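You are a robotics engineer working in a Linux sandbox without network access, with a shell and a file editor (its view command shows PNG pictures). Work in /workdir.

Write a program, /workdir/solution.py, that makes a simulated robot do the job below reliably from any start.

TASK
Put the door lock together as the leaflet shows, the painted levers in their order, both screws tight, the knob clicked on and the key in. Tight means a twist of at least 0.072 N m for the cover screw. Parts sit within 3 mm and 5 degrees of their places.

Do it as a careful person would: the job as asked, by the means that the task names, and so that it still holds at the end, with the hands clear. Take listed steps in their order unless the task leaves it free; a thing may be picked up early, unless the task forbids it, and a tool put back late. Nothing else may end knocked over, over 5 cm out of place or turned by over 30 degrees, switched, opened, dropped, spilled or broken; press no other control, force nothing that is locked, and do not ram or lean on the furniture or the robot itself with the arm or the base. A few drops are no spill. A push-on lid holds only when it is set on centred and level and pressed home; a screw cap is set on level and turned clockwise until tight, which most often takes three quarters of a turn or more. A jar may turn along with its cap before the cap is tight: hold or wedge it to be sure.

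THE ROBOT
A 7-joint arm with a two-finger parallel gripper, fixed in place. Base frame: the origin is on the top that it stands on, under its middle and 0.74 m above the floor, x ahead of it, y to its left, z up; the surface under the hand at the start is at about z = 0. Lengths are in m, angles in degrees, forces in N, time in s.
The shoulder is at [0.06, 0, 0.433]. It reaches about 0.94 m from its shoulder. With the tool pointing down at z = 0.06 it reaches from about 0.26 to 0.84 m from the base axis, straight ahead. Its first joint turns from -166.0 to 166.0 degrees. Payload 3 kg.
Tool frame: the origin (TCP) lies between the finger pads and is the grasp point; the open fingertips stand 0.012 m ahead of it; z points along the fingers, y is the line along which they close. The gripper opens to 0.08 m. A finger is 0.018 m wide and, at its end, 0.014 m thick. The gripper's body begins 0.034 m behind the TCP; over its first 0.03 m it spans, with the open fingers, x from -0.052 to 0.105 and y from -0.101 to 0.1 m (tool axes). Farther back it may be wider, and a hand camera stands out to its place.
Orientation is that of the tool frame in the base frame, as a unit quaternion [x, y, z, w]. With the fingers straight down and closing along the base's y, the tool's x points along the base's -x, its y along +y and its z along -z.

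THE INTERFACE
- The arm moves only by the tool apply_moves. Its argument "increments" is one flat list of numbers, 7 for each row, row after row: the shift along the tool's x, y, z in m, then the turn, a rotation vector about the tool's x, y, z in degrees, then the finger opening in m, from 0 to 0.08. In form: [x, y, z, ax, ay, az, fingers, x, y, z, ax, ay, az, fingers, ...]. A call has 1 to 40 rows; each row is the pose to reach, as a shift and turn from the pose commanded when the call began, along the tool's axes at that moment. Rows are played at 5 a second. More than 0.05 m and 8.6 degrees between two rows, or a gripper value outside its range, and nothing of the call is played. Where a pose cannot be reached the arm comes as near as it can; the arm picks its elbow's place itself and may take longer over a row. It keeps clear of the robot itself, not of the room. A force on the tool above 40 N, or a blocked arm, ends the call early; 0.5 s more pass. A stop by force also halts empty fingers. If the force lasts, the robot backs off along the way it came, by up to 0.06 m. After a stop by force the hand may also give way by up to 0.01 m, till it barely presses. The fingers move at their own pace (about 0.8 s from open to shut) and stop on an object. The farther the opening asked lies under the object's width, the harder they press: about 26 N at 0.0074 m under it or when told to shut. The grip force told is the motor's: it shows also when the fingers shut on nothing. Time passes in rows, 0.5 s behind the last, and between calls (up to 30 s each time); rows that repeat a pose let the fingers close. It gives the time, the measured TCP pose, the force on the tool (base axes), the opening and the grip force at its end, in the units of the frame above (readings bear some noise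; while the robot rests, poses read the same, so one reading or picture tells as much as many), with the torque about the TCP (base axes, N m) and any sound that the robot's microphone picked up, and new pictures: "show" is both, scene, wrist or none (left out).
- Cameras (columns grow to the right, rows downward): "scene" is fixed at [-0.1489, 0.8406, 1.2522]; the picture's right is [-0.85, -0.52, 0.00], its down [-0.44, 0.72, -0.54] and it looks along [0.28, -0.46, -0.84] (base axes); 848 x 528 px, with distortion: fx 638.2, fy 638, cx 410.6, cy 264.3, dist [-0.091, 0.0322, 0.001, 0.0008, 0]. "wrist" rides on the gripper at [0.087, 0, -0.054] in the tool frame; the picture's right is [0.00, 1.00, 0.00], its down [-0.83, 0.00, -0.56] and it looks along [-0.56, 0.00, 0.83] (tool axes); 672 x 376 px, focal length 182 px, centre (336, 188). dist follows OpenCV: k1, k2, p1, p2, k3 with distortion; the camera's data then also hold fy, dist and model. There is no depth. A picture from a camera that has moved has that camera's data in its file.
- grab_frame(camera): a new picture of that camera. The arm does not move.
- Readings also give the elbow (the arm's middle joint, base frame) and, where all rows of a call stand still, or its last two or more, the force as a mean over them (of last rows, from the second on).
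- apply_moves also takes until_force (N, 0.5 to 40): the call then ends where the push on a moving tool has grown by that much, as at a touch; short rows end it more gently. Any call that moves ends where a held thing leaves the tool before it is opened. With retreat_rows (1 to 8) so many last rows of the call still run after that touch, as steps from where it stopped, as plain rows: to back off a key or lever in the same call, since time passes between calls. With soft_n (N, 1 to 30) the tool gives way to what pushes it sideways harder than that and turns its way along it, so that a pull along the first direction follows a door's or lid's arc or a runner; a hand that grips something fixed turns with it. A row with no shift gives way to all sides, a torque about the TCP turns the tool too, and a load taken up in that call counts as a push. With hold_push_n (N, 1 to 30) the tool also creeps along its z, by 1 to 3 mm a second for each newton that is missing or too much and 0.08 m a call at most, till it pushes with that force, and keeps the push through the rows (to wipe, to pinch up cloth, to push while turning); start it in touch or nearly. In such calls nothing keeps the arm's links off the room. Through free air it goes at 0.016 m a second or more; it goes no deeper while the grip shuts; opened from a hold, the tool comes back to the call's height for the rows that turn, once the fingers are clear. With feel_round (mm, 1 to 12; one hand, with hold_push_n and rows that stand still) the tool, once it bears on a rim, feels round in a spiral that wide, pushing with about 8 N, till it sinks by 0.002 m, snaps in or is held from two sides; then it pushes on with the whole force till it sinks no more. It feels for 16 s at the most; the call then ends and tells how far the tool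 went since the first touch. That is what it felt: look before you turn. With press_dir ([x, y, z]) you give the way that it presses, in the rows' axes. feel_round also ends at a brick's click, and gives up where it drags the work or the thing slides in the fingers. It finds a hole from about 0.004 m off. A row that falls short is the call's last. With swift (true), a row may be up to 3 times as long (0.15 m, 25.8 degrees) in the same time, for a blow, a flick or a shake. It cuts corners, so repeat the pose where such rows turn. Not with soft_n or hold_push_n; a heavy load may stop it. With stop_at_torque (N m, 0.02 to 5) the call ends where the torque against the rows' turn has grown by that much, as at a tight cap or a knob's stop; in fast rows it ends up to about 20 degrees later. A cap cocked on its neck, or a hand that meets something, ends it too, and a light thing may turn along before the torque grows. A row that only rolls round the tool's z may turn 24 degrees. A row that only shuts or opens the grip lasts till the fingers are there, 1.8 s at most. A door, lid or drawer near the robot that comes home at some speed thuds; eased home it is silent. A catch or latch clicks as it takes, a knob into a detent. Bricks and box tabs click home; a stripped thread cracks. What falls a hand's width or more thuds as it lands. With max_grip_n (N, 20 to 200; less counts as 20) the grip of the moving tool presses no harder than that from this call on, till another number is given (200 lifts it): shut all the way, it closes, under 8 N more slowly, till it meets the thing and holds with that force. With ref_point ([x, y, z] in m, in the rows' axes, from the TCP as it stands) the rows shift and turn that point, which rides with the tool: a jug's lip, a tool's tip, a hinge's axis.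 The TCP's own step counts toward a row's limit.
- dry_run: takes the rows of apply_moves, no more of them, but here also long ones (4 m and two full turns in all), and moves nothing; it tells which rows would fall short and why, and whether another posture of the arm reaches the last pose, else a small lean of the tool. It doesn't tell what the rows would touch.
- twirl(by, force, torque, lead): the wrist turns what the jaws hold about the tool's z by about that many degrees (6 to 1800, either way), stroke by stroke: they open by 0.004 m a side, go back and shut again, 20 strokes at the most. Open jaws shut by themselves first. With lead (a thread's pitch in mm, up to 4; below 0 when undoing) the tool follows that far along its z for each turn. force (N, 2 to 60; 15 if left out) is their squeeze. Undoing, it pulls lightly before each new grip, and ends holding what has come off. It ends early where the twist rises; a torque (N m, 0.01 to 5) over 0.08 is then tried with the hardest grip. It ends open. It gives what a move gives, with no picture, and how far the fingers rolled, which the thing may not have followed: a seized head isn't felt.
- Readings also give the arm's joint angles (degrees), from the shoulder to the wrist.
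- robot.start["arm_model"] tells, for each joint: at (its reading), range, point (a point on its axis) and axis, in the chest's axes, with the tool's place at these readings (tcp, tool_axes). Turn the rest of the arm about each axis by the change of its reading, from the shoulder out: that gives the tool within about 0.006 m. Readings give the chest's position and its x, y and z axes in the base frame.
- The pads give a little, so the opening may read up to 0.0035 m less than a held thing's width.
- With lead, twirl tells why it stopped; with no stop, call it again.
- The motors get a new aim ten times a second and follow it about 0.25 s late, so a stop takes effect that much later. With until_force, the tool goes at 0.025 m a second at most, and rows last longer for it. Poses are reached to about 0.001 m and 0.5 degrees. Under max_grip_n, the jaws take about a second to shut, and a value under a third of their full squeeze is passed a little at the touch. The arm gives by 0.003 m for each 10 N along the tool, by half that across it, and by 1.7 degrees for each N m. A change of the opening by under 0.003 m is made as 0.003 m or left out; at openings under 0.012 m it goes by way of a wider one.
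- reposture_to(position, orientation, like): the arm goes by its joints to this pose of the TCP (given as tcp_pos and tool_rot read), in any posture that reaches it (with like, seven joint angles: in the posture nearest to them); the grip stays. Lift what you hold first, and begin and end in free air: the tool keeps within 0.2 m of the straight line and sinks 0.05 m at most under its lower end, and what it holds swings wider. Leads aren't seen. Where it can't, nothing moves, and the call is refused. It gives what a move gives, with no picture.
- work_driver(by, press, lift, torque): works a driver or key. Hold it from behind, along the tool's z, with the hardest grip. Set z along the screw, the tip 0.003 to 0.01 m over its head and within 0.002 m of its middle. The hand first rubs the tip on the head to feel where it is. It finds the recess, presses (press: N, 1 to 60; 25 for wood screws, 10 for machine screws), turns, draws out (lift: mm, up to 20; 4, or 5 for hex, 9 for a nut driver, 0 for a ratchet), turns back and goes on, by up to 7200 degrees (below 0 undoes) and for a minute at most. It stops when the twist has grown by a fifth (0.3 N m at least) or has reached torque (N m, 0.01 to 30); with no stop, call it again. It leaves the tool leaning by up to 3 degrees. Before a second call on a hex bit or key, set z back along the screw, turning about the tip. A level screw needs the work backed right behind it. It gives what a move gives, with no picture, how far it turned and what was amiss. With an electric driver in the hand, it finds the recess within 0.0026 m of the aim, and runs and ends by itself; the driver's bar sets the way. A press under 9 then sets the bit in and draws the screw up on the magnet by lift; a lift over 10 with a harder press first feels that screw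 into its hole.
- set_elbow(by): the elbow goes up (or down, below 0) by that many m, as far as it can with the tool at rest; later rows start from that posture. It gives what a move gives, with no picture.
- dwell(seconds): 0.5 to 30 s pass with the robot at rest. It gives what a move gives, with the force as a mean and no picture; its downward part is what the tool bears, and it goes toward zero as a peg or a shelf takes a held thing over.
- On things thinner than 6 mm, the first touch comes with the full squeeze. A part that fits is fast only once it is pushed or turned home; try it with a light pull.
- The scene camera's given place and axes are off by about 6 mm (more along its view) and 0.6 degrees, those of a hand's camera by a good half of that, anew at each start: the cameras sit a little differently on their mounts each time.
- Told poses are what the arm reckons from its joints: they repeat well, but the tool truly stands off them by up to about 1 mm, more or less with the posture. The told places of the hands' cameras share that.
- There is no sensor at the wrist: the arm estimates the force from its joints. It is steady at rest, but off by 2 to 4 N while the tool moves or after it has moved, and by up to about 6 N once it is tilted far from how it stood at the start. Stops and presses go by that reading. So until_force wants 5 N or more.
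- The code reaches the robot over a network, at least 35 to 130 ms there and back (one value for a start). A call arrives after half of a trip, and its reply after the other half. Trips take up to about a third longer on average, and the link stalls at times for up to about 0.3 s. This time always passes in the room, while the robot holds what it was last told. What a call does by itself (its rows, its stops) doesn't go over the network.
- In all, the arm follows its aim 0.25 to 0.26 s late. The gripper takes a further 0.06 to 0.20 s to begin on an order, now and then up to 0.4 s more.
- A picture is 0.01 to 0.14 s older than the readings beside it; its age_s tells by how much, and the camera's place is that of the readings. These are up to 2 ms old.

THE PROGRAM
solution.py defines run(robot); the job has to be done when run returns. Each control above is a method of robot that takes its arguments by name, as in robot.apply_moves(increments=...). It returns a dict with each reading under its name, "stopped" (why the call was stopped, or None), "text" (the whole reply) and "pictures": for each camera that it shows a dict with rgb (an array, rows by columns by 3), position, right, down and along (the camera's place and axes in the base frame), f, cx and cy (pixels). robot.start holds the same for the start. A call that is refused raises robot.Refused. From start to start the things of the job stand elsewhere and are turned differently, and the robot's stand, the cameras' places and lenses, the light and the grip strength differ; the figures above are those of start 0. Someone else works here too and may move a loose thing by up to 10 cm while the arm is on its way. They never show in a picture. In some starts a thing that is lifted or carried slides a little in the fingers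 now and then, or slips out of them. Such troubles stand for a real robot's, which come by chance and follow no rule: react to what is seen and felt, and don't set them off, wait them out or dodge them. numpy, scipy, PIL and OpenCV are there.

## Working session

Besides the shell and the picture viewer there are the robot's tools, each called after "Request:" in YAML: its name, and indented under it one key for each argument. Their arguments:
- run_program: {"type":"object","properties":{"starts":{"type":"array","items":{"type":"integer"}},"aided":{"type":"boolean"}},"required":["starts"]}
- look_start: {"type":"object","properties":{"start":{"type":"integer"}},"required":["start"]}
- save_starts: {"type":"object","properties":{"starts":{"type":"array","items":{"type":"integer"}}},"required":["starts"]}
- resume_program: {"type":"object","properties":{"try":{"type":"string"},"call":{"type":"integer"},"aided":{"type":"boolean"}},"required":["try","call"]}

Start 0 reads:
clock: 0.0
tcp_pos: [0.4761, -0.0947, 0.289]
tool_rot: [0.003, 1.0, 0.0, 0.0]
ft_force: [0.0, 0.0, 0.0]
wrist_torque: [0.0, 0.0, 0.0]
gripper_width: 0.08
grip_force: 0.2
joint angles: [23.8, -8.5, -37.6, 150.3, -8.7, 36.7, -6.3]
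elbow: [0.0971, -0.0389, 0.7549]
chest position: [-0.0001, -0.0002, 0.4331]
chest axes: [[1.0, -0.0002, 0.0], [0.0002, 1.0, 0.0], [0.0, 0.0, 1.0]]
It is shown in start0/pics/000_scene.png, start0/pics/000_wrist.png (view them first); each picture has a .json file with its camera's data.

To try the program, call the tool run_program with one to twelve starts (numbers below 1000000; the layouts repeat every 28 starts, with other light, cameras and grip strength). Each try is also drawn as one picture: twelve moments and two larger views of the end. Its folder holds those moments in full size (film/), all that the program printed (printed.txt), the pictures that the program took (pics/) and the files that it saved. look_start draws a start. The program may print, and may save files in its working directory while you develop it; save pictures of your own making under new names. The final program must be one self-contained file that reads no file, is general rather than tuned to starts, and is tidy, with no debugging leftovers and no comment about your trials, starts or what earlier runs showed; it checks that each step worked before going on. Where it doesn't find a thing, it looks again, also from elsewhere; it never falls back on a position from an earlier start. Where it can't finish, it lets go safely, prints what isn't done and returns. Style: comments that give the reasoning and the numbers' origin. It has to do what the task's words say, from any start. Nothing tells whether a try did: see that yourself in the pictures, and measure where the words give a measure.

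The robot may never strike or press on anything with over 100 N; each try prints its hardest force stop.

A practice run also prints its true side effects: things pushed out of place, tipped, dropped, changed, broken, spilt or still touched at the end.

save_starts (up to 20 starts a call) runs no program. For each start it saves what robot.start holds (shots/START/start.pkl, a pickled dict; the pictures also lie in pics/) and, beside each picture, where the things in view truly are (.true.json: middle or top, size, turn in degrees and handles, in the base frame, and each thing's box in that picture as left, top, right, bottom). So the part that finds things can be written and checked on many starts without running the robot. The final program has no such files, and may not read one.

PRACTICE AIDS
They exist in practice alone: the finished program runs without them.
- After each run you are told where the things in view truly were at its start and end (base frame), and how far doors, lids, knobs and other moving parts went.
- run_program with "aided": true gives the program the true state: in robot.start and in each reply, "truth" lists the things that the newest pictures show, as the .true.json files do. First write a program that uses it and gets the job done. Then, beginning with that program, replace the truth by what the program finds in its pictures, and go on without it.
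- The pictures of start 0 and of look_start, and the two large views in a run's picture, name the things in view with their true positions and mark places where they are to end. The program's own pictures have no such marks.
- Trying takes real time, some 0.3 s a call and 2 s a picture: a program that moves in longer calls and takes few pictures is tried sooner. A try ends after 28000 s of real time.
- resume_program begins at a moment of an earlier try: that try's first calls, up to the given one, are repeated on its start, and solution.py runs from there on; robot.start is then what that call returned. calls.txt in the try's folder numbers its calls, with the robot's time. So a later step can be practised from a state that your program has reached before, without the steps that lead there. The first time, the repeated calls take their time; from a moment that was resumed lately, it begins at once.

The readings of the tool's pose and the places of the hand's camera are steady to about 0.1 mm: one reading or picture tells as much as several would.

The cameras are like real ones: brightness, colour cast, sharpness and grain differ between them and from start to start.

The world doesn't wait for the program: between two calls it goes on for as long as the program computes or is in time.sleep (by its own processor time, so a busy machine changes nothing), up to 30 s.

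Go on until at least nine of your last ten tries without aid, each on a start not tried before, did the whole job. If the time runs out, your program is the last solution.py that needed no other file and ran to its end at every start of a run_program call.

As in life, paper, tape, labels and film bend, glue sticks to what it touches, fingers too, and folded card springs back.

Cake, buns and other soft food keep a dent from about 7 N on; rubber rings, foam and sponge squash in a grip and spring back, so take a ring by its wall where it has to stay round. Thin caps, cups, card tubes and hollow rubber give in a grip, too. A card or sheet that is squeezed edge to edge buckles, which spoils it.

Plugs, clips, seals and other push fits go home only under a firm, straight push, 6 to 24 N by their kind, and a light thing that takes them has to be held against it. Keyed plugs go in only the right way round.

```bash
cd /workdir; ls -laR . | head -50; cat start0/pics/*.json; nproc; free -g; python3 -c "import cv2, scipy, numpy; print(cv2.__version__, scipy.__version__, numpy.__version__)"
```

```text
.:
total 16
drwxr-xr-x  4 agent agent 4096 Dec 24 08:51 .
drwxr-xr-x 22 root  root  4096 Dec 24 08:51 ..
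drwxr-xr-x  2 agent agent 4096 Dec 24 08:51 pics
drwxr-xr-x  3 agent agent 4096 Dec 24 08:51 start0

./pics:
total 8
drwxr-xr-x 2 agent agent 4096 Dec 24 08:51 .
drwxr-xr-x 4 agent agent 4096 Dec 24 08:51 ..

./start0:
total 12
drwxr-xr-x 3 agent agent 4096 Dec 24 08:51 .
drwxr-xr-x 4 agent agent 4096 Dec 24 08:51 ..
drwxr-xr-x 2 agent agent 4096 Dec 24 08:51 pics

./start0/pics:
total 896
drwxr-xr-x 2 agent agent   4096 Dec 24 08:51 .
drwxr-xr-x 3 agent agent   4096 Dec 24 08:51 ..
-rw-r--r-- 1 agent agent    275 Jan  1  1970 000_scene.json
-rw-r--r-- 1 agent agent 583320 Jan  1  1970 000_scene.png
-rw-r--r-- 1 agent agent    197 Jan  1  1970 000_wrist.json
-rw-r--r-- 1 agent agent 314904 Jan  1  1970 000_wrist.png
{"position": [-0.1489, 0.8406, 1.2522], "right": [-0.8548, -0.5189, 0.0], "down": [-0.4362, 0.7187, -0.5415], "along": [0.281, -0.4629, -0.8407], "f": 638.2, "cx": 410.6, "cy": 264.3, "fy": 638.0, "dist": [-0.091, 0.0322, 0.001, 0.0008, 0], "model": "radial", "age_s": 0.029}{"position": [0.3898, -0.0941, 0.342], "right": [0.0049, 1.0, -0.0009], "down": [0.8262, -0.0036, 0.5633], "along": [0.5633, -0.0034, -0.8263], "f": 181.7, "cx": 336.0, "cy": 188.0, "age_s": 0.037}2
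               total        used        free      shared  buff/cache   available
Mem:               3           0           3           0           0           3
Swap:              0           0           0
4.12.0 1.16.1 2.3.5
```

View /workdir/start0/pics/000_scene.png

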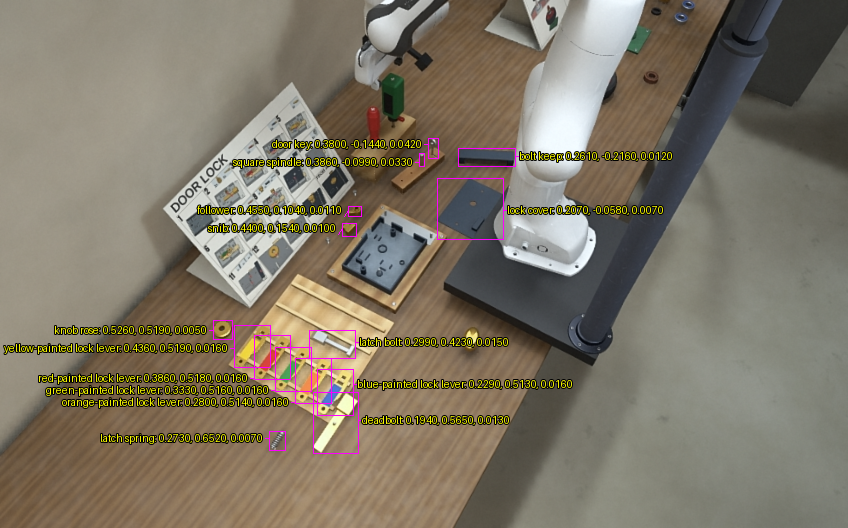

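View /workdir/start0/pics/000_wrist.png

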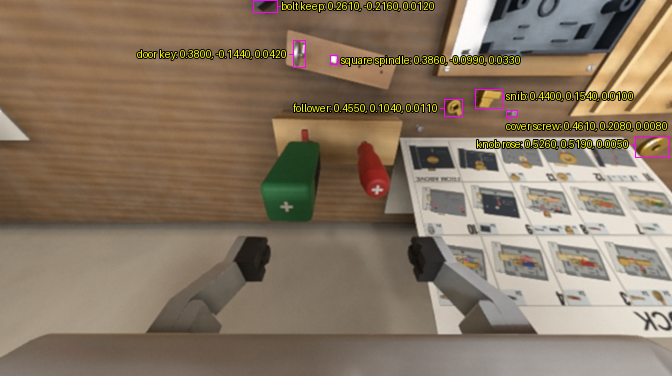

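Request:
save_starts:
  starts: [0,1,2,3,4,5,6,7,8,9,10,11,12,13,14,15,16,17,18,19]

```text
shots/0: start.pkl, pics/000_scene.true.json, pics/000_wrist.true.json
shots/1: start.pkl, pics/000_scene.true.json, pics/000_wrist.true.json
shots/2: start.pkl, pics/000_scene.true.json, pics/000_wrist.true.json
shots/3: start.pkl, pics/000_scene.true.json, pics/000_wrist.true.json
shots/4: start.pkl, pics/000_scene.true.json, pics/000_wrist.true.json
shots/5: start.pkl, pics/000_scene.true.json, pics/000_wrist.true.json
shots/6: start.pkl, pics/000_scene.true.json, pics/000_wrist.true.json
shots/7: start.pkl, pics/000_scene.true.json, pics/000_wrist.true.json
shots/8: start.pkl, pics/000_scene.true.json, pics/000_wrist.true.json
shots/9: start.pkl, pics/000_scene.true.json, pics/000_wrist.true.json
shots/10: start.pkl, pics/000_scene.true.json, pics/000_wrist.true.json
shots/11: start.pkl, pics/000_scene.true.json, pics/000_wrist.true.json
shots/12: start.pkl, pics/000_scene.true.json, pics/000_wrist.true.json
shots/13: start.pkl, pics/000_scene.true.json, pics/000_wrist.true.json
shots/14: start.pkl, pics/000_scene.true.json, pics/000_wrist.true.json
shots/15: start.pkl, pics/000_scene.true.json, pics/000_wrist.true.json
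shots/16: start.pkl, pics/000_scene.true.json, pics/000_wrist.true.json
shots/17: start.pkl, pics/000_scene.true.json, pics/000_wrist.true.json
shots/18: start.pkl, pics/000_scene.true.json, pics/000_wrist.true.json
shots/19: start.pkl, pics/000_scene.true.json, pics/000_wrist.true.json
```

Request:
save_starts:
  starts: [20,21,22,23,24,25,26,27,28,29,30,31,56,57]

```text
shots/20: start.pkl, pics/000_scene.true.json, pics/000_wrist.true.json
shots/21: start.pkl, pics/000_scene.true.json, pics/000_wrist.true.json
shots/22: start.pkl, pics/000_scene.true.json, pics/000_wrist.true.json
shots/23: start.pkl, pics/000_scene.true.json, pics/000_wrist.true.json
shots/24: start.pkl, pics/000_scene.true.json, pics/000_wrist.true.json
shots/25: start.pkl, pics/000_scene.true.json, pics/000_wrist.true.json
shots/26: start.pkl, pics/000_scene.true.json, pics/000_wrist.true.json
shots/27: start.pkl, pics/000_scene.true.json, pics/000_wrist.true.json
shots/28: start.pkl, pics/000_scene.true.json, pics/000_wrist.true.json
shots/29: start.pkl, pics/000_scene.true.json, pics/000_wrist.true.json
shots/30: start.pkl, pics/000_scene.true.json, pics/000_wrist.true.json
shots/31: start.pkl, pics/000_scene.true.json, pics/000_wrist.true.json
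shots/56: start.pkl, pics/000_scene.true.json, pics/000_wrist.true.json
shots/57: start.pkl, pics/000_scene.true.json, pics/000_wrist.true.json
```

```bash
cd /workdir; cat shots/0/pics/000_scene.true.json; echo; cat shots/0/pics/000_wrist.true.json; echo; python3 -c "
import pickle
d=pickle.load(open('shots/0/start.pkl','rb'))
for k,v in d.items():
    if k=='pictures':
        for c,p in v.items(): print(c,{a:(b if a!='rgb' else b.shape) for a,b in p.items()})
    else: print(k,v)
"
```

```text
{"time_s": 0.0, "things": [{"name": "deadbolt", "centre": [0.194, 0.565, 0.013], "size": [0.124, 0.03, 0.019], "yaw": -89.0, "tilt": 15, "foot_top_z": [0.0, 0.026], "box": [313, 392, 358, 453]}, {"name": "red-painted lock lever", "centre": [0.386, 0.518, 0.016], "size": [0.102, 0.026, 0.002], "yaw": -88.0, "tilt": 0, "foot_top_z": [0.015, 0.018], "box": [254, 335, 290, 379]}, {"name": "blue-painted lock lever", "centre": [0.229, 0.513, 0.016], "size": [0.102, 0.027, 0.002], "yaw": -88.0, "tilt": 0, "foot_top_z": [0.015, 0.018], "box": [317, 369, 353, 415]}, {"name": "yellow-painted lock lever", "centre": [0.436, 0.519, 0.016], "size": [0.102, 0.029, 0.002], "yaw": -88.0, "tilt": 0, "foot_top_z": [0.015, 0.018], "box": [234, 325, 270, 367]}, {"name": "green-painted lock lever", "centre": [0.333, 0.516, 0.016], "size": [0.102, 0.026, 0.002], "yaw": -88.0, "tilt": 0, "foot_top_z": [0.015, 0.018], "box": [275, 347, 311, 391]}, {"name": "orange-painted lock lever", "centre": [0.28, 0.514, 0.016], "size": [0.102, 0.028, 0.002], "yaw": -88.0, "tilt": 0, "foot_top_z": [0.015, 0.018], "box": [295, 358, 331, 403]}, {"name": "latch bolt", "centre": [0.299, 0.423, 0.015], "size": [0.101, 0.024, 0.017], "yaw": 4.0, "tilt": 0, "foot_top_z": [0.006, 0.023], "box": [309, 330, 355, 358]}, {"name":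 "lock cover", "centre": [0.207, -0.058, 0.007], "size": [0.16, 0.13, 0.013], "yaw": -92.0, "tilt": 0, "foot_top_z": [0.0, 0.013], "box": [437, 178, 503, 239]}, {"name": "bolt keep", "centre": [0.261, -0.216, 0.012], "size": [0.031, 0.142, 0.024], "yaw": -63.0, "tilt": 0, "foot_top_z": [0.0, 0.024], "box": [458, 148, 515, 166]}, {"name": "follower", "centre": [0.455, 0.104, 0.011], "size": [0.021, 0.031, 0.022], "yaw": -54.0, "tilt": 0, "foot_top_z": [0.0, 0.023], "box": [348, 206, 361, 216]}, {"name": "latch spring", "centre": [0.273, 0.652, 0.007], "size": [0.036, 0.014, 0.014], "yaw": 92.0, "tilt": 0, "foot_top_z": [0.0, 0.014], "box": [269, 431, 285, 450]}, {"name": "snib", "centre": [0.44, 0.154, 0.01], "size": [0.028, 0.025, 0.019], "yaw": 84.0, "tilt": 0, "foot_top_z": [0.0, 0.019], "box": [342, 223, 356, 236]}, {"name": "square spindle", "centre": [0.386, -0.099, 0.033], "size": [0.008, 0.008, 0.056], "yaw": -102.0, "tilt": 0, "foot_top_z": [0.005, 0.061], "box": [419, 153, 424, 166]}, {"name": "door key", "centre": [0.38, -0.144, 0.042], "size": [0.006, 0.027, 0.073], "yaw": -102.0, "tilt": 0, "foot_top_z": [0.005, 0.078], "box": [428, 138, 438, 158]}, {"name": "knob rose", "centre": [0.526, 0.519, 0.005], "size": [0.04, 0.04, 0.01], "yaw": -154.0, "tilt": 0, "foot_top_z": [0.0, 0.01], "box": [213, 320, 232, 339]}, {"name": "cover screw", "centre": [0.461, 0.208, 0.008], "size": [0.009, 0.009, 0.016], "yaw": 157.0, "tilt": 0, "foot_top_z": [0.0, 0.016]}]}
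{"time_s": 0.0, "things": [{"name": "deadbolt", "centre": [0.194, 0.565, 0.013], "size": [0.124, 0.03, 0.019], "yaw": -89.0, "tilt": 15, "foot_top_z": [0.0, 0.026]}, {"name": "red-painted lock lever", "centre": [0.386, 0.518, 0.016], "size": [0.102, 0.026, 0.002], "yaw": -88.0, "tilt": 0, "foot_top_z": [0.015, 0.018]}, {"name": "blue-painted lock lever", "centre": [0.229, 0.513, 0.016], "size": [0.102, 0.027, 0.002], "yaw": -88.0, "tilt": 0, "foot_top_z": [0.015, 0.018]}, {"name": "yellow-painted lock lever", "centre": [0.436, 0.519, 0.016], "size": [0.102, 0.029, 0.002], "yaw": -88.0, "tilt": 0, "foot_top_z": [0.015, 0.018]}, {"name": "green-painted lock lever", "centre": [0.333, 0.516, 0.016], "size": [0.102, 0.026, 0.002], "yaw": -88.0, "tilt": 0, "foot_top_z": [0.015, 0.018]}, {"name": "orange-painted lock lever", "centre": [0.28, 0.514, 0.016], "size": [0.102, 0.028, 0.002], "yaw": -88.0, "tilt": 0, "foot_top_z": [0.015, 0.018]}, {"name": "latch bolt", "centre": [0.299, 0.423, 0.015], "size": [0.101, 0.024, 0.017], "yaw": 4.0, "tilt": 0, "foot_top_z": [0.006, 0.023]}, {"name": "lock cover", "centre": [0.207, -0.058, 0.007], "size": [0.16, 0.13, 0.013], "yaw": -92.0, "tilt": 0, "foot_top_z": [0.0, 0.013]}, {"name": "bolt keep", "centre": [0.261, -0.216, 0.012], "size": [0.031, 0.142, 0.024], "yaw": -63.0, "tilt": 0, "foot_top_z": [0.0, 0.024], "box": [253, 0, 277, 12]}, {"name": "follower", "centre": [0.455, 0.104, 0.011], "size": [0.021, 0.031, 0.022], "yaw": -54.0, "tilt": 0, "foot_top_z": [0.0, 0.023], "box": [444, 99, 462, 116]}, {"name": "latch spring", "centre": [0.273, 0.652, 0.007], "size": [0.036, 0.014, 0.014], "yaw": 92.0, "tilt": 0, "foot_top_z": [0.0, 0.014]}, {"name": "snib", "centre": [0.44, 0.154, 0.01], "size": [0.028, 0.025, 0.019], "yaw": 84.0, "tilt":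 0, "foot_top_z": [0.0, 0.019], "box": [475, 89, 502, 108]}, {"name": "square spindle", "centre": [0.386, -0.099, 0.033], "size": [0.008, 0.008, 0.056], "yaw": -102.0, "tilt": 0, "foot_top_z": [0.005, 0.061], "box": [330, 55, 337, 64]}, {"name": "door key", "centre": [0.38, -0.144, 0.042], "size": [0.006, 0.027, 0.073], "yaw": -102.0, "tilt": 0, "foot_top_z": [0.005, 0.078], "box": [293, 40, 305, 67]}, {"name": "knob rose", "centre": [0.526, 0.519, 0.005], "size": [0.04, 0.04, 0.01], "yaw": -154.0, "tilt": 0, "foot_top_z": [0.0, 0.01], "box": [635, 136, 669, 157]}, {"name": "cover screw", "centre": [0.461, 0.208, 0.008], "size": [0.009, 0.009, 0.016], "yaw": 157.0, "tilt": 0, "foot_top_z": [0.0, 0.016], "box": [506, 110, 517, 116]}]}
stopped None
text clock: 0.0
tcp_pos: [0.4761, -0.0947, 0.289]
tool_rot: [0.003, 1.0, 0.0, 0.0]
ft_force: [0.0, 0.0, 0.0]
wrist_torque: [0.0, 0.0, 0.0]
gripper_width: 0.08
grip_force: 0.2
joint angles: [23.8, -8.5, -37.6, 150.3, -8.7, 36.7, -6.3]
elbow: [0.0971, -0.0389, 0.7549]
chest position: [-0.0001, -0.0002, 0.4331]
chest axes: [[1.0, -0.0002, 0.0], [0.0002, 1.0, 0.0], [0.0, 0.0, 1.0]]
clock 0.0
tcp_pos [0.4761, -0.0947, 0.289]
tool_rot [0.003, 1.0, 0.0, 0.0]
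ft_force [0.0, 0.0, 0.0]
wrist_torque [0.0, 0.0, 0.0]
gripper_width 0.08
grip_force 0.2
joint angles [23.8, -8.5, -37.6, 150.3, -8.7, 36.7, -6.3]
elbow [0.0971, -0.0389, 0.7549]
chest position [-0.0001, -0.0002, 0.4331]
chest axes [[1.0, -0.0002, 0.0], [0.0002, 1.0, 0.0], [0.0, 0.0, 1.0]]
scene {'position': array([-0.1489,  0.8406,  1.2522]), 'right': array([-0.8548, -0.5189,  0.    ]), 'down': array([-0.4362,  0.7187, -0.5415]), 'along': array([ 0.281 , -0.4629, -0.8407]), 'f': 638.2, 'cx': 410.6, 'cy': 264.3, 'fy': 638.0, 'dist': array([-0.091 ,  0.0322,  0.001 ,  0.0008,  0.    ]), 'model': 'radial', 'age_s': 0.029, 'rgb': (528, 848, 3)}
wrist {'position': array([ 0.3898, -0.0941,  0.342 ]), 'right': array([ 4.9e-03,  1.0e+00, -9.0e-04]), 'down': array([ 0.8262, -0.0036,  0.5633]), 'along': array([ 0.5633, -0.0034, -0.8263]), 'f': 181.7, 'cx': 336.0, 'cy': 188.0, 'age_s': 0.037, 'rgb': (376, 672, 3)}
arm_model {'at': [23.82, -8.46, -37.59, 150.33, -8.67, 36.67, -6.26], 'range': [[-164.0, 164.0], [-99.0, 99.0], [-164.0, 164.0], [6.0, 174.0], [-164.0, 164.0], [-33.0, 179.0], [-209.0, 119.0]], 'point': [[0.06, 0.0, 0.0], [0.06, 0.0, 0.0], [0.0175, -0.0188, 0.3126], [0.097, -0.0387, 0.3222], [0.3885, -0.0845, 0.0631], [0.3885, -0.0845, 0.0631], [0.476, -0.0945, -0.0439]], 'axis': [[0.0, 0.0, 1.0], [-0.4039, 0.9148, 0.0], [-0.1346, -0.0594, 0.9891], [0.232, 0.9686, 0.0897], [0.5938, -0.068, -0.8017], [0.1133, 0.9936, -0.0003], [0.0005, -0.0004, -1.0]], 'slides': [False, False, False, False, False, False, False], 'tcp': [0.4761, -0.0946, -0.1439], 'tool_axes': [[-1.0, 0.0043, -0.0005], [0.0043, 1.0, -0.0004], [0.0005, -0.0004, -1.0]]}
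```

```bash
cd /workdir; mkdir -p v; python3 -c "
import cv2,numpy as np
ims=[cv2.imread(f'shots/{i}/pics/000_scene.png') for i in range(0,6)]
cv2.imwrite('v/a.png',np.vstack([np.hstack(ims[0:2]),np.hstack(ims[2:4]),np.hstack(ims[4:6])]))
"
```

```text
(no output)
```

View /workdir/v/a.png

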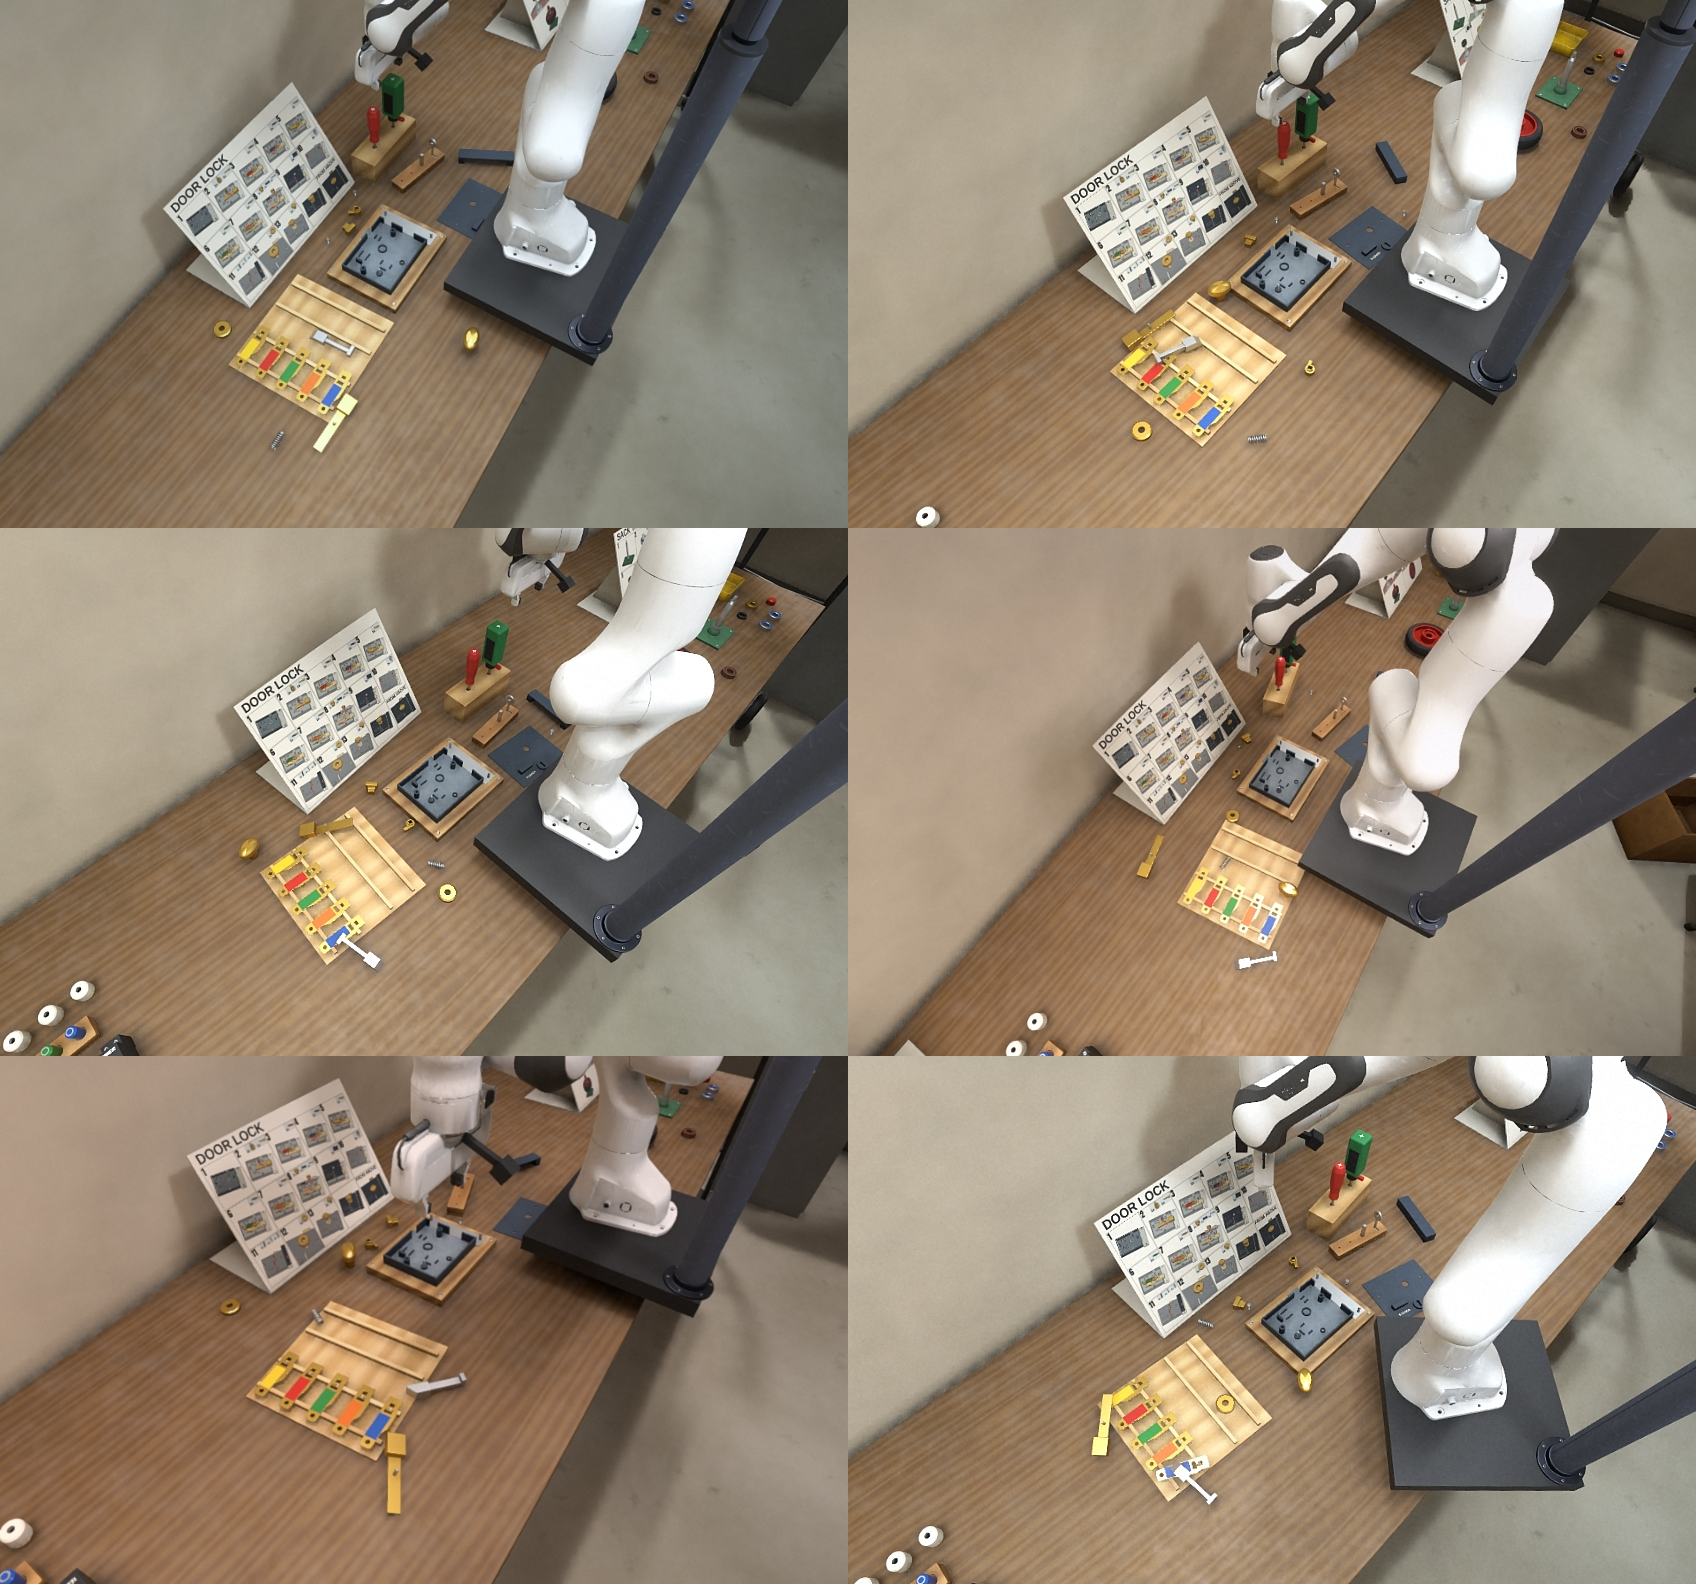

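```bash
cd /workdir; python3 -c "
import json
names={}
for i in list(range(32))+[56,57]:
    T={}
    for c in ('scene','wrist'):
        for t in json.load(open(f'shots/{i}/pics/000_{c}.true.json'))['things']: T[t['name']]=t
    for n,t in T.items(): names.setdefault(n,[]).append((i,t))
for n,l in names.items():
    if 'lever' in n and 'red' not in n: continue
    print(n,len(l),set(tuple(t['size']) for i,t in l), set(k for i,t in l for k in t)-{'name','centre','size','yaw','tilt','foot_top_z','box'})
    print('  ',' '.join('%d:(%d,%d,%d|%d,%d)'%(i,*[round(1000*x) for x in t['centre']],t['yaw'],t['tilt']) for i,t in l if i<30))
"
```

```text
deadbolt 34 {(0.124, 0.03, 0.019)} set()
   0:(194,565,13|-89,15) 1:(454,477,19|79,11) 2:(419,400,28|51,18) 3:(497,369,10|105,0) 4:(91,731,13|-55,16) 5:(696,90,21|90,11) 6:(386,610,26|163,16) 7:(15,310,27|27,0) 8:(359,94,28|118,18) 9:(309,59,23|-177,25) 10:(351,442,30|-45,16) 11:(121,375,10|42,0) 12:(134,451,13|-10,3) 13:(303,247,25|-149,0) 14:(283,394,12|-88,13) 15:(324,429,27|128,0) 16:(405,521,27|177,0) 17:(186,561,22|-122,12) 18:(0,368,27|-126,24) 19:(98,381,10|27,0) 20:(417,413,20|173,25) 21:(423,412,17|55,6) 22:(363,446,25|92,0) 23:(399,265,19|-137,10) 24:(347,-17,28|54,12) 25:(153,509,23|-106,3) 26:(262,700,27|3,0) 27:(253,505,27|-74,10) 28:(194,565,13|-89,15) 29:(455,477,19|79,11)
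red-painted lock lever 33 {(0.102, 0.026, 0.002)} set()
   0:(386,518,16|-88,0) 1:(369,541,17|-87,2) 2:(362,519,16|-94,0) 3:(294,371,16|-85,0) 4:(312,692,16|-84,0) 5:(628,60,16|-139,0) 6:(307,771,16|-81,0) 7:(123,362,16|-48,0) 8:(358,52,21|-97,8) 9:(342,119,16|-92,0) 10:(371,542,16|-90,0) 11:(371,442,16|-90,0) 12:(371,542,16|-90,0) 13:(371,342,16|-90,0) 14:(299,256,16|-48,0) 15:(351,436,16|-89,0) 16:(371,542,16|-90,0) 17:(371,542,16|-90,0) 18:(42,387,16|-7,0) 19:(365,567,16|-89,0) 20:(377,466,30|-91,24) 21:(571,292,16|-114,0) 22:(372,585,16|-91,0) 23:(349,177,16|-105,0) 24:(352,106,16|-94,0) 25:(311,731,16|-84,0) 26:(362,659,16|-98,0) 27:(371,542,16|-90,0) 28:(386,518,16|-88,0) 29:(369,541,17|-87,2)
latch bolt 34 {(0.101, 0.024, 0.017)} set()
   0:(299,423,15|4,0) 1:(365,479,25|-111,2) 2:(156,528,18|-168,11) 3:(126,451,9|41,0) 4:(124,565,15|52,95) 5:(507,197,21|-38,16) 6:(154,760,26|-134,0) 7:(254,471,9|-167,0) 8:(208,-295,9|-92,0) 9:(390,-74,19|-39,17) 10:(428,600,18|22,10) 11:(439,357,24|-103,0) 12:(390,486,21|68,8) 13:(415,253,24|-108,2) 14:(297,-112,9|178,0) 15:(167,461,21|-14,15) 16:(176,497,12|114,4) 17:(303,586,21|104,15) 18:(38,491,12|146,4) 19:(196,540,26|-85,0) 20:(196,478,21|-126,20) 21:(554,221,15|-45,0) 22:(299,537,26|177,0) 23:(335,104,25|85,2) 24:(474,66,12|-20,3) 25:(273,574,19|177,6) 26:(399,435,9|-163,0) 27:(375,538,26|-88,0) 28:(299,423,15|4,0) 29:(365,479,25|-111,2)
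lock cover 34 {(0.16, 0.13, 0.013)} set()
   0:(207,-58,7|-92,0) 1:(239,-49,7|-98,0) 2:(235,-104,7|-95,0) 3:(145,-250,7|-106,0) 4:(196,27,7|-88,0) 5:(46,-264,7|-149,0) 6:(247,128,7|-82,0) 7:(463,-214,7|-59,0) 8:(182,-556,7|-126,0) 9:(185,-556,7|-90,0) 10:(253,-56,7|-103,0) 11:(252,-197,7|-95,0) 12:(268,-104,7|-92,0) 13:(178,-250,7|-68,0) 14:(564,-357,7|-67,0) 15:(208,-162,7|-120,0) 16:(218,-65,7|-103,0) 17:(254,-105,7|-96,0) 18:(609,125,7|-33,0) 19:(253,-74,7|-77,0) 20:(207,-175,7|-87,0) 21:(145,-155,7|-141,0) 22:(236,-49,7|-113,0) 23:(155,-445,7|-90,0) 24:(138,-525,7|-124,0) 25:(254,147,7|-85,0) 26:(246,8,7|-102,0) 27:(233,-82,7|-83,0) 28:(207,-58,7|-92,0) 29:(239,-49,7|-98,0)
bolt keep 34 {(0.031, 0.142, 0.024)} set()
   0:(261,-216,12|-63,0) 1:(338,-295,12|54,0) 2:(286,-268,12|-97,0) 3:(202,-509,12|-159,0) 4:(333,-166,12|-24,0) 5:(-10,-487,12|23,0) 6:(265,-6,12|-92,0) 7:(723,-243,12|54,0) 8:(333,-774,12|-90,0) 9:(228,-733,12|115,0) 10:(288,-277,12|83,0) 11:(221,-386,12|-171,0) 12:(204,-286,12|-81,0) 13:(328,-511,12|-114,0) 14:(721,-495,12|64,0) 15:(252,-335,12|-90,0) 16:(362,-286,12|19,0) 17:(210,-251,12|-65,0) 18:(799,191,12|25,0) 19:(237,-280,12|-7,0) 20:(152,-367,12|-68,0) 21:(99,-336,12|84,0) 22:(203,-277,12|75,0) 23:(264,-641,12|-92,0) 24:(288,-771,12|85,0) 25:(411,-75,12|96,0) 26:(243,-219,12|9,0) 27:(289,-318,12|173,0) 28:(261,-216,12|-63,0) 29:(338,-295,12|54,0)
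follower 34 {(0.021, 0.031, 0.022)} set()
   0:(455,104,11|-54,0) 1:(134,337,11|-165,0) 2:(297,259,11|-12,0) 3:(441,42,11|-17,0) 4:(447,321,11|84,0) 5:(311,-331,11|8,0) 6:(285,506,11|-153,0) 7:(437,169,11|83,0) 8:(468,-466,11|39,0) 9:(369,-194,11|-178,0) 10:(458,90,11|150,0) 11:(456,36,11|-34,0) 12:(61,246,11|-134,0) 13:(472,79,11|-159,0) 14:(357,-190,11|-154,0) 15:(431,-7,11|-97,0) 16:(437,41,11|16,0) 17:(476,568,11|172,0) 18:(310,449,11|19,0) 19:(451,315,11|10,0) 20:(380,208,11|-67,0) 21:(464,-58,11|-62,0) 22:(452,264,11|-52,0) 23:(489,119,11|-42,0) 24:(396,-245,11|26,0) 25:(424,365,11|155,0) 26:(476,223,11|167,0) 27:(271,304,11|-41,0) 28:(455,104,11|-54,0) 29:(134,337,11|-165,0)
latch spring 33 {(0.036, 0.014, 0.014)} set()
   0:(273,652,7|92,0) 1:(122,521,7|-133,0) 2:(186,282,7|-148,0) 3:(317,286,13|87,0) 4:(398,553,13|-26,0) 5:(509,-158,7|159,0) 6:(385,499,7|175,0) 7:(311,353,7|99,0) 8:(73,-176,7|74,0) 9:(268,-107,7|6,153) 10:(312,321,7|149,0) 11:(183,202,7|-121,0) 12:(270,456,13|-113,0) 13:(124,358,7|-81,0) 14:(612,48,7|55,0) 15:(190,532,7|53,0) 16:(410,301,7|-6,0) 17:(232,309,7|37,0) 18:(290,369,7|-169,0) 19:(503,572,7|-130,0) 20:(537,526,7|44,0) 21:(209,107,7|-162,0) 22:(126,402,7|13,0) 23:(163,-186,7|-161,0) 24:(377,-195,7|13,0) 25:(457,246,7|-60,0) 26:(94,327,7|113,0) 27:(129,436,7|44,0) 28:(273,652,7|92,0) 29:(122,521,7|-133,0)
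snib 34 {(0.028, 0.025, 0.019)} set()
   0:(440,154,10|84,0) 1:(450,152,10|-162,0) 2:(433,251,10|-136,0) 3:(481,-87,10|-116,0) 4:(460,221,10|-45,0) 5:(435,-210,10|-111,0) 6:(478,363,10|-128,0) 7:(559,48,10|-115,0) 8:(460,-321,10|-123,0) 9:(399,-351,10|-10,0) 10:(106,244,10|178,0) 11:(407,-72,10|-90,0) 12:(446,177,10|39,0) 13:(453,-95,10|-62,0) 14:(628,-3,10|-52,0) 15:(451,130,10|30,0) 16:(116,283,10|-149,0) 17:(455,264,10|-146,0) 18:(283,282,10|98,0) 19:(459,51,10|-26,0) 20:(453,-63,10|33,0) 21:(354,-182,10|-160,0) 22:(442,187,10|67,0) 23:(457,-95,10|-4,0) 24:(385,-136,10|137,0) 25:(468,455,10|-178,0) 26:(464,294,10|-42,0) 27:(436,49,10|-163,0) 28:(440,154,10|84,0) 29:(450,152,10|-162,0)
square spindle 34 {(0.008, 0.008, 0.056)} set()
   0:(386,-99,33|-102,0) 1:(401,-74,33|-102,0) 2:(351,-126,33|-86,0) 3:(281,-294,33|-101,0) 4:(389,25,33|-71,0) 5:(139,-414,33|-145,0) 6:(368,122,33|-89,0) 7:(564,-116,33|-39,0) 8:(376,-601,33|-81,0) 9:(357,-558,33|-76,0) 10:(385,-103,33|-84,0) 11:(387,-206,33|-74,0) 12:(383,-69,33|-87,0) 13:(411,-275,33|-68,0) 14:(714,-264,33|-69,0) 15:(359,-196,33|-102,0) 16:(378,-84,33|-84,0) 17:(372,-83,33|-93,0) 18:(696,307,33|-4,0) 19:(377,-56,33|-94,0) 20:(349,-189,33|-93,0) 21:(232,-257,33|-141,0) 22:(375,-20,33|-90,0) 23:(390,-460,33|-89,0) 24:(337,-508,33|-110,0) 25:(375,130,33|-90,0) 26:(373,-4,33|-87,0) 27:(370,-78,33|-99,0) 28:(386,-99,33|-102,0) 29:(401,-74,33|-102,0)
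door key 34 {(0.006, 0.027, 0.073)} set()
   0:(380,-144,42|-102,0) 1:(396,-119,42|-102,0) 2:(358,-170,42|-86,0) 3:(277,-339,42|-101,0) 4:(408,-16,42|-71,0) 5:(104,-443,42|-145,0) 6:(373,77,42|-89,0) 7:(601,-141,42|-39,0) 8:(387,-645,42|-81,0) 9:(371,-600,42|-76,0) 10:(393,-148,42|-84,0) 11:(403,-248,42|-74,0) 12:(389,-114,42|-87,0) 13:(432,-316,42|-68,0) 14:(734,-304,42|-69,0) 15:(354,-241,42|-102,0) 16:(386,-128,42|-84,0) 17:(373,-128,42|-93,0) 18:(741,307,42|-4,0) 19:(378,-102,42|-94,0) 20:(350,-235,42|-93,0) 21:(200,-288,42|-141,0) 22:(379,-65,42|-90,0) 23:(395,-505,42|-89,0) 24:(325,-552,42|-110,0) 25:(379,85,42|-90,0) 26:(379,-48,42|-87,0) 27:(367,-123,42|-99,0) 28:(380,-144,42|-102,0) 29:(395,-119,42|-102,0)
knob rose 34 {(0.04, 0.04, 0.01)} set()
   0:(526,519,5|-154,0) 1:(304,649,5|30,0) 2:(125,312,5|20,0) 3:(376,159,8|-105,10) 4:(566,624,5|-7,0) 5:(455,34,11|112,0) 6:(453,485,5|-29,0) 7:(222,36,5|-27,0) 8:(461,-384,5|35,0) 9:(496,104,5|76,0) 10:(390,315,5|-173,0) 11:(433,233,9|-54,13) 12:(528,538,5|-132,0) 13:(280,196,11|-96,0) 14:(489,149,10|119,15) 15:(27,264,5|-19,0) 16:(268,657,5|-147,0) 17:(127,305,5|145,0) 18:(379,61,5|66,0) 19:(472,485,5|-81,0) 20:(162,163,5|179,0) 21:(455,-149,5|23,0) 22:(103,344,5|-28,0) 23:(204,-95,5|167,0) 24:(340,-36,11|-94,0) 25:(133,458,5|-134,0) 26:(115,446,5|98,0) 27:(440,648,5|-118,0) 28:(526,519,5|-154,0) 29:(304,649,5|30,0)
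cover screw 25 {(0.009, 0.009, 0.016)} set()
   0:(461,208,8|157,0) 1:(443,57,8|-95,0) 3:(400,-368,8|-163,0) 6:(332,-46,8|-153,0) 8:(291,-569,8|154,0) 9:(150,-548,9|20,47) 12:(336,15,8|147,0) 13:(465,10,8|102,0) 15:(307,-391,8|74,0) 16:(321,-116,8|-33,0) 17:(365,-210,8|-36,0) 18:(567,122,21|54,0) 19:(469,140,8|-90,0) 20:(288,-191,8|-90,0) 22:(379,-115,8|-167,0) 23:(339,-527,8|139,0) 24:(360,-664,8|163,0) 25:(261,39,8|100,0) 26:(302,89,8|80,0) 27:(293,-148,11|91,0) 29:(214,-160,8|-55,0)
oval door knob 10 {(0.054, 0.033, 0.048)} set()
   2:(489,558,24|-74,0) 4:(451,389,24|130,0) 5:(293,-10,24|95,0) 7:(325,196,24|-109,0) 10:(245,644,24|-58,0) 11:(322,216,24|-112,0) 14:(157,-186,24|-49,0) 21:(624,41,24|-153,0) 28:(46,273,24|-74,0)
electric cross screwdriver 1 {(0.042, 0.042, 0.134)} set()
   
```

Request:
look_start:
  start: 1

```text
clock: 0.0
tcp_pos: [0.4833, -0.0356, 0.2649]
tool_rot: [0.0, 1.0, 0.0, -0.001]
ft_force: [0.0, 0.0, 0.0]
wrist_torque: [0.0, 0.0, 0.0]
gripper_width: 0.08
grip_force: 0.0
joint angles: [40.9, -5.0, -46.6, 151.3, -6.8, 32.5, 0.1]
elbow: [0.1209, -0.0257, 0.753]
chest position: [0.0, 0.0, 0.4329]
chest axes: [[1.0, 0.0, 0.0], [0.0, 1.0, 0.0], [0.0, 0.0, 1.0]]
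pictures: runs/003_start1/pics/000_scene.png, runs/003_start1/pics/000_wrist.png
```

```bash
cd /workdir; python3 -c "
import cv2,numpy as np
for k,s in enumerate((6,12,18,24)):
  ims=[cv2.imread(f'shots/{i}/pics/000_scene.png') for i in range(s,s+6)]
  cv2.imwrite(f'v/a{k}.png',np.vstack([np.hstack(ims[0:2]),np.hstack(ims[2:4]),np.hstack(ims[4:6])]))
"
```

```text
(no output)
```

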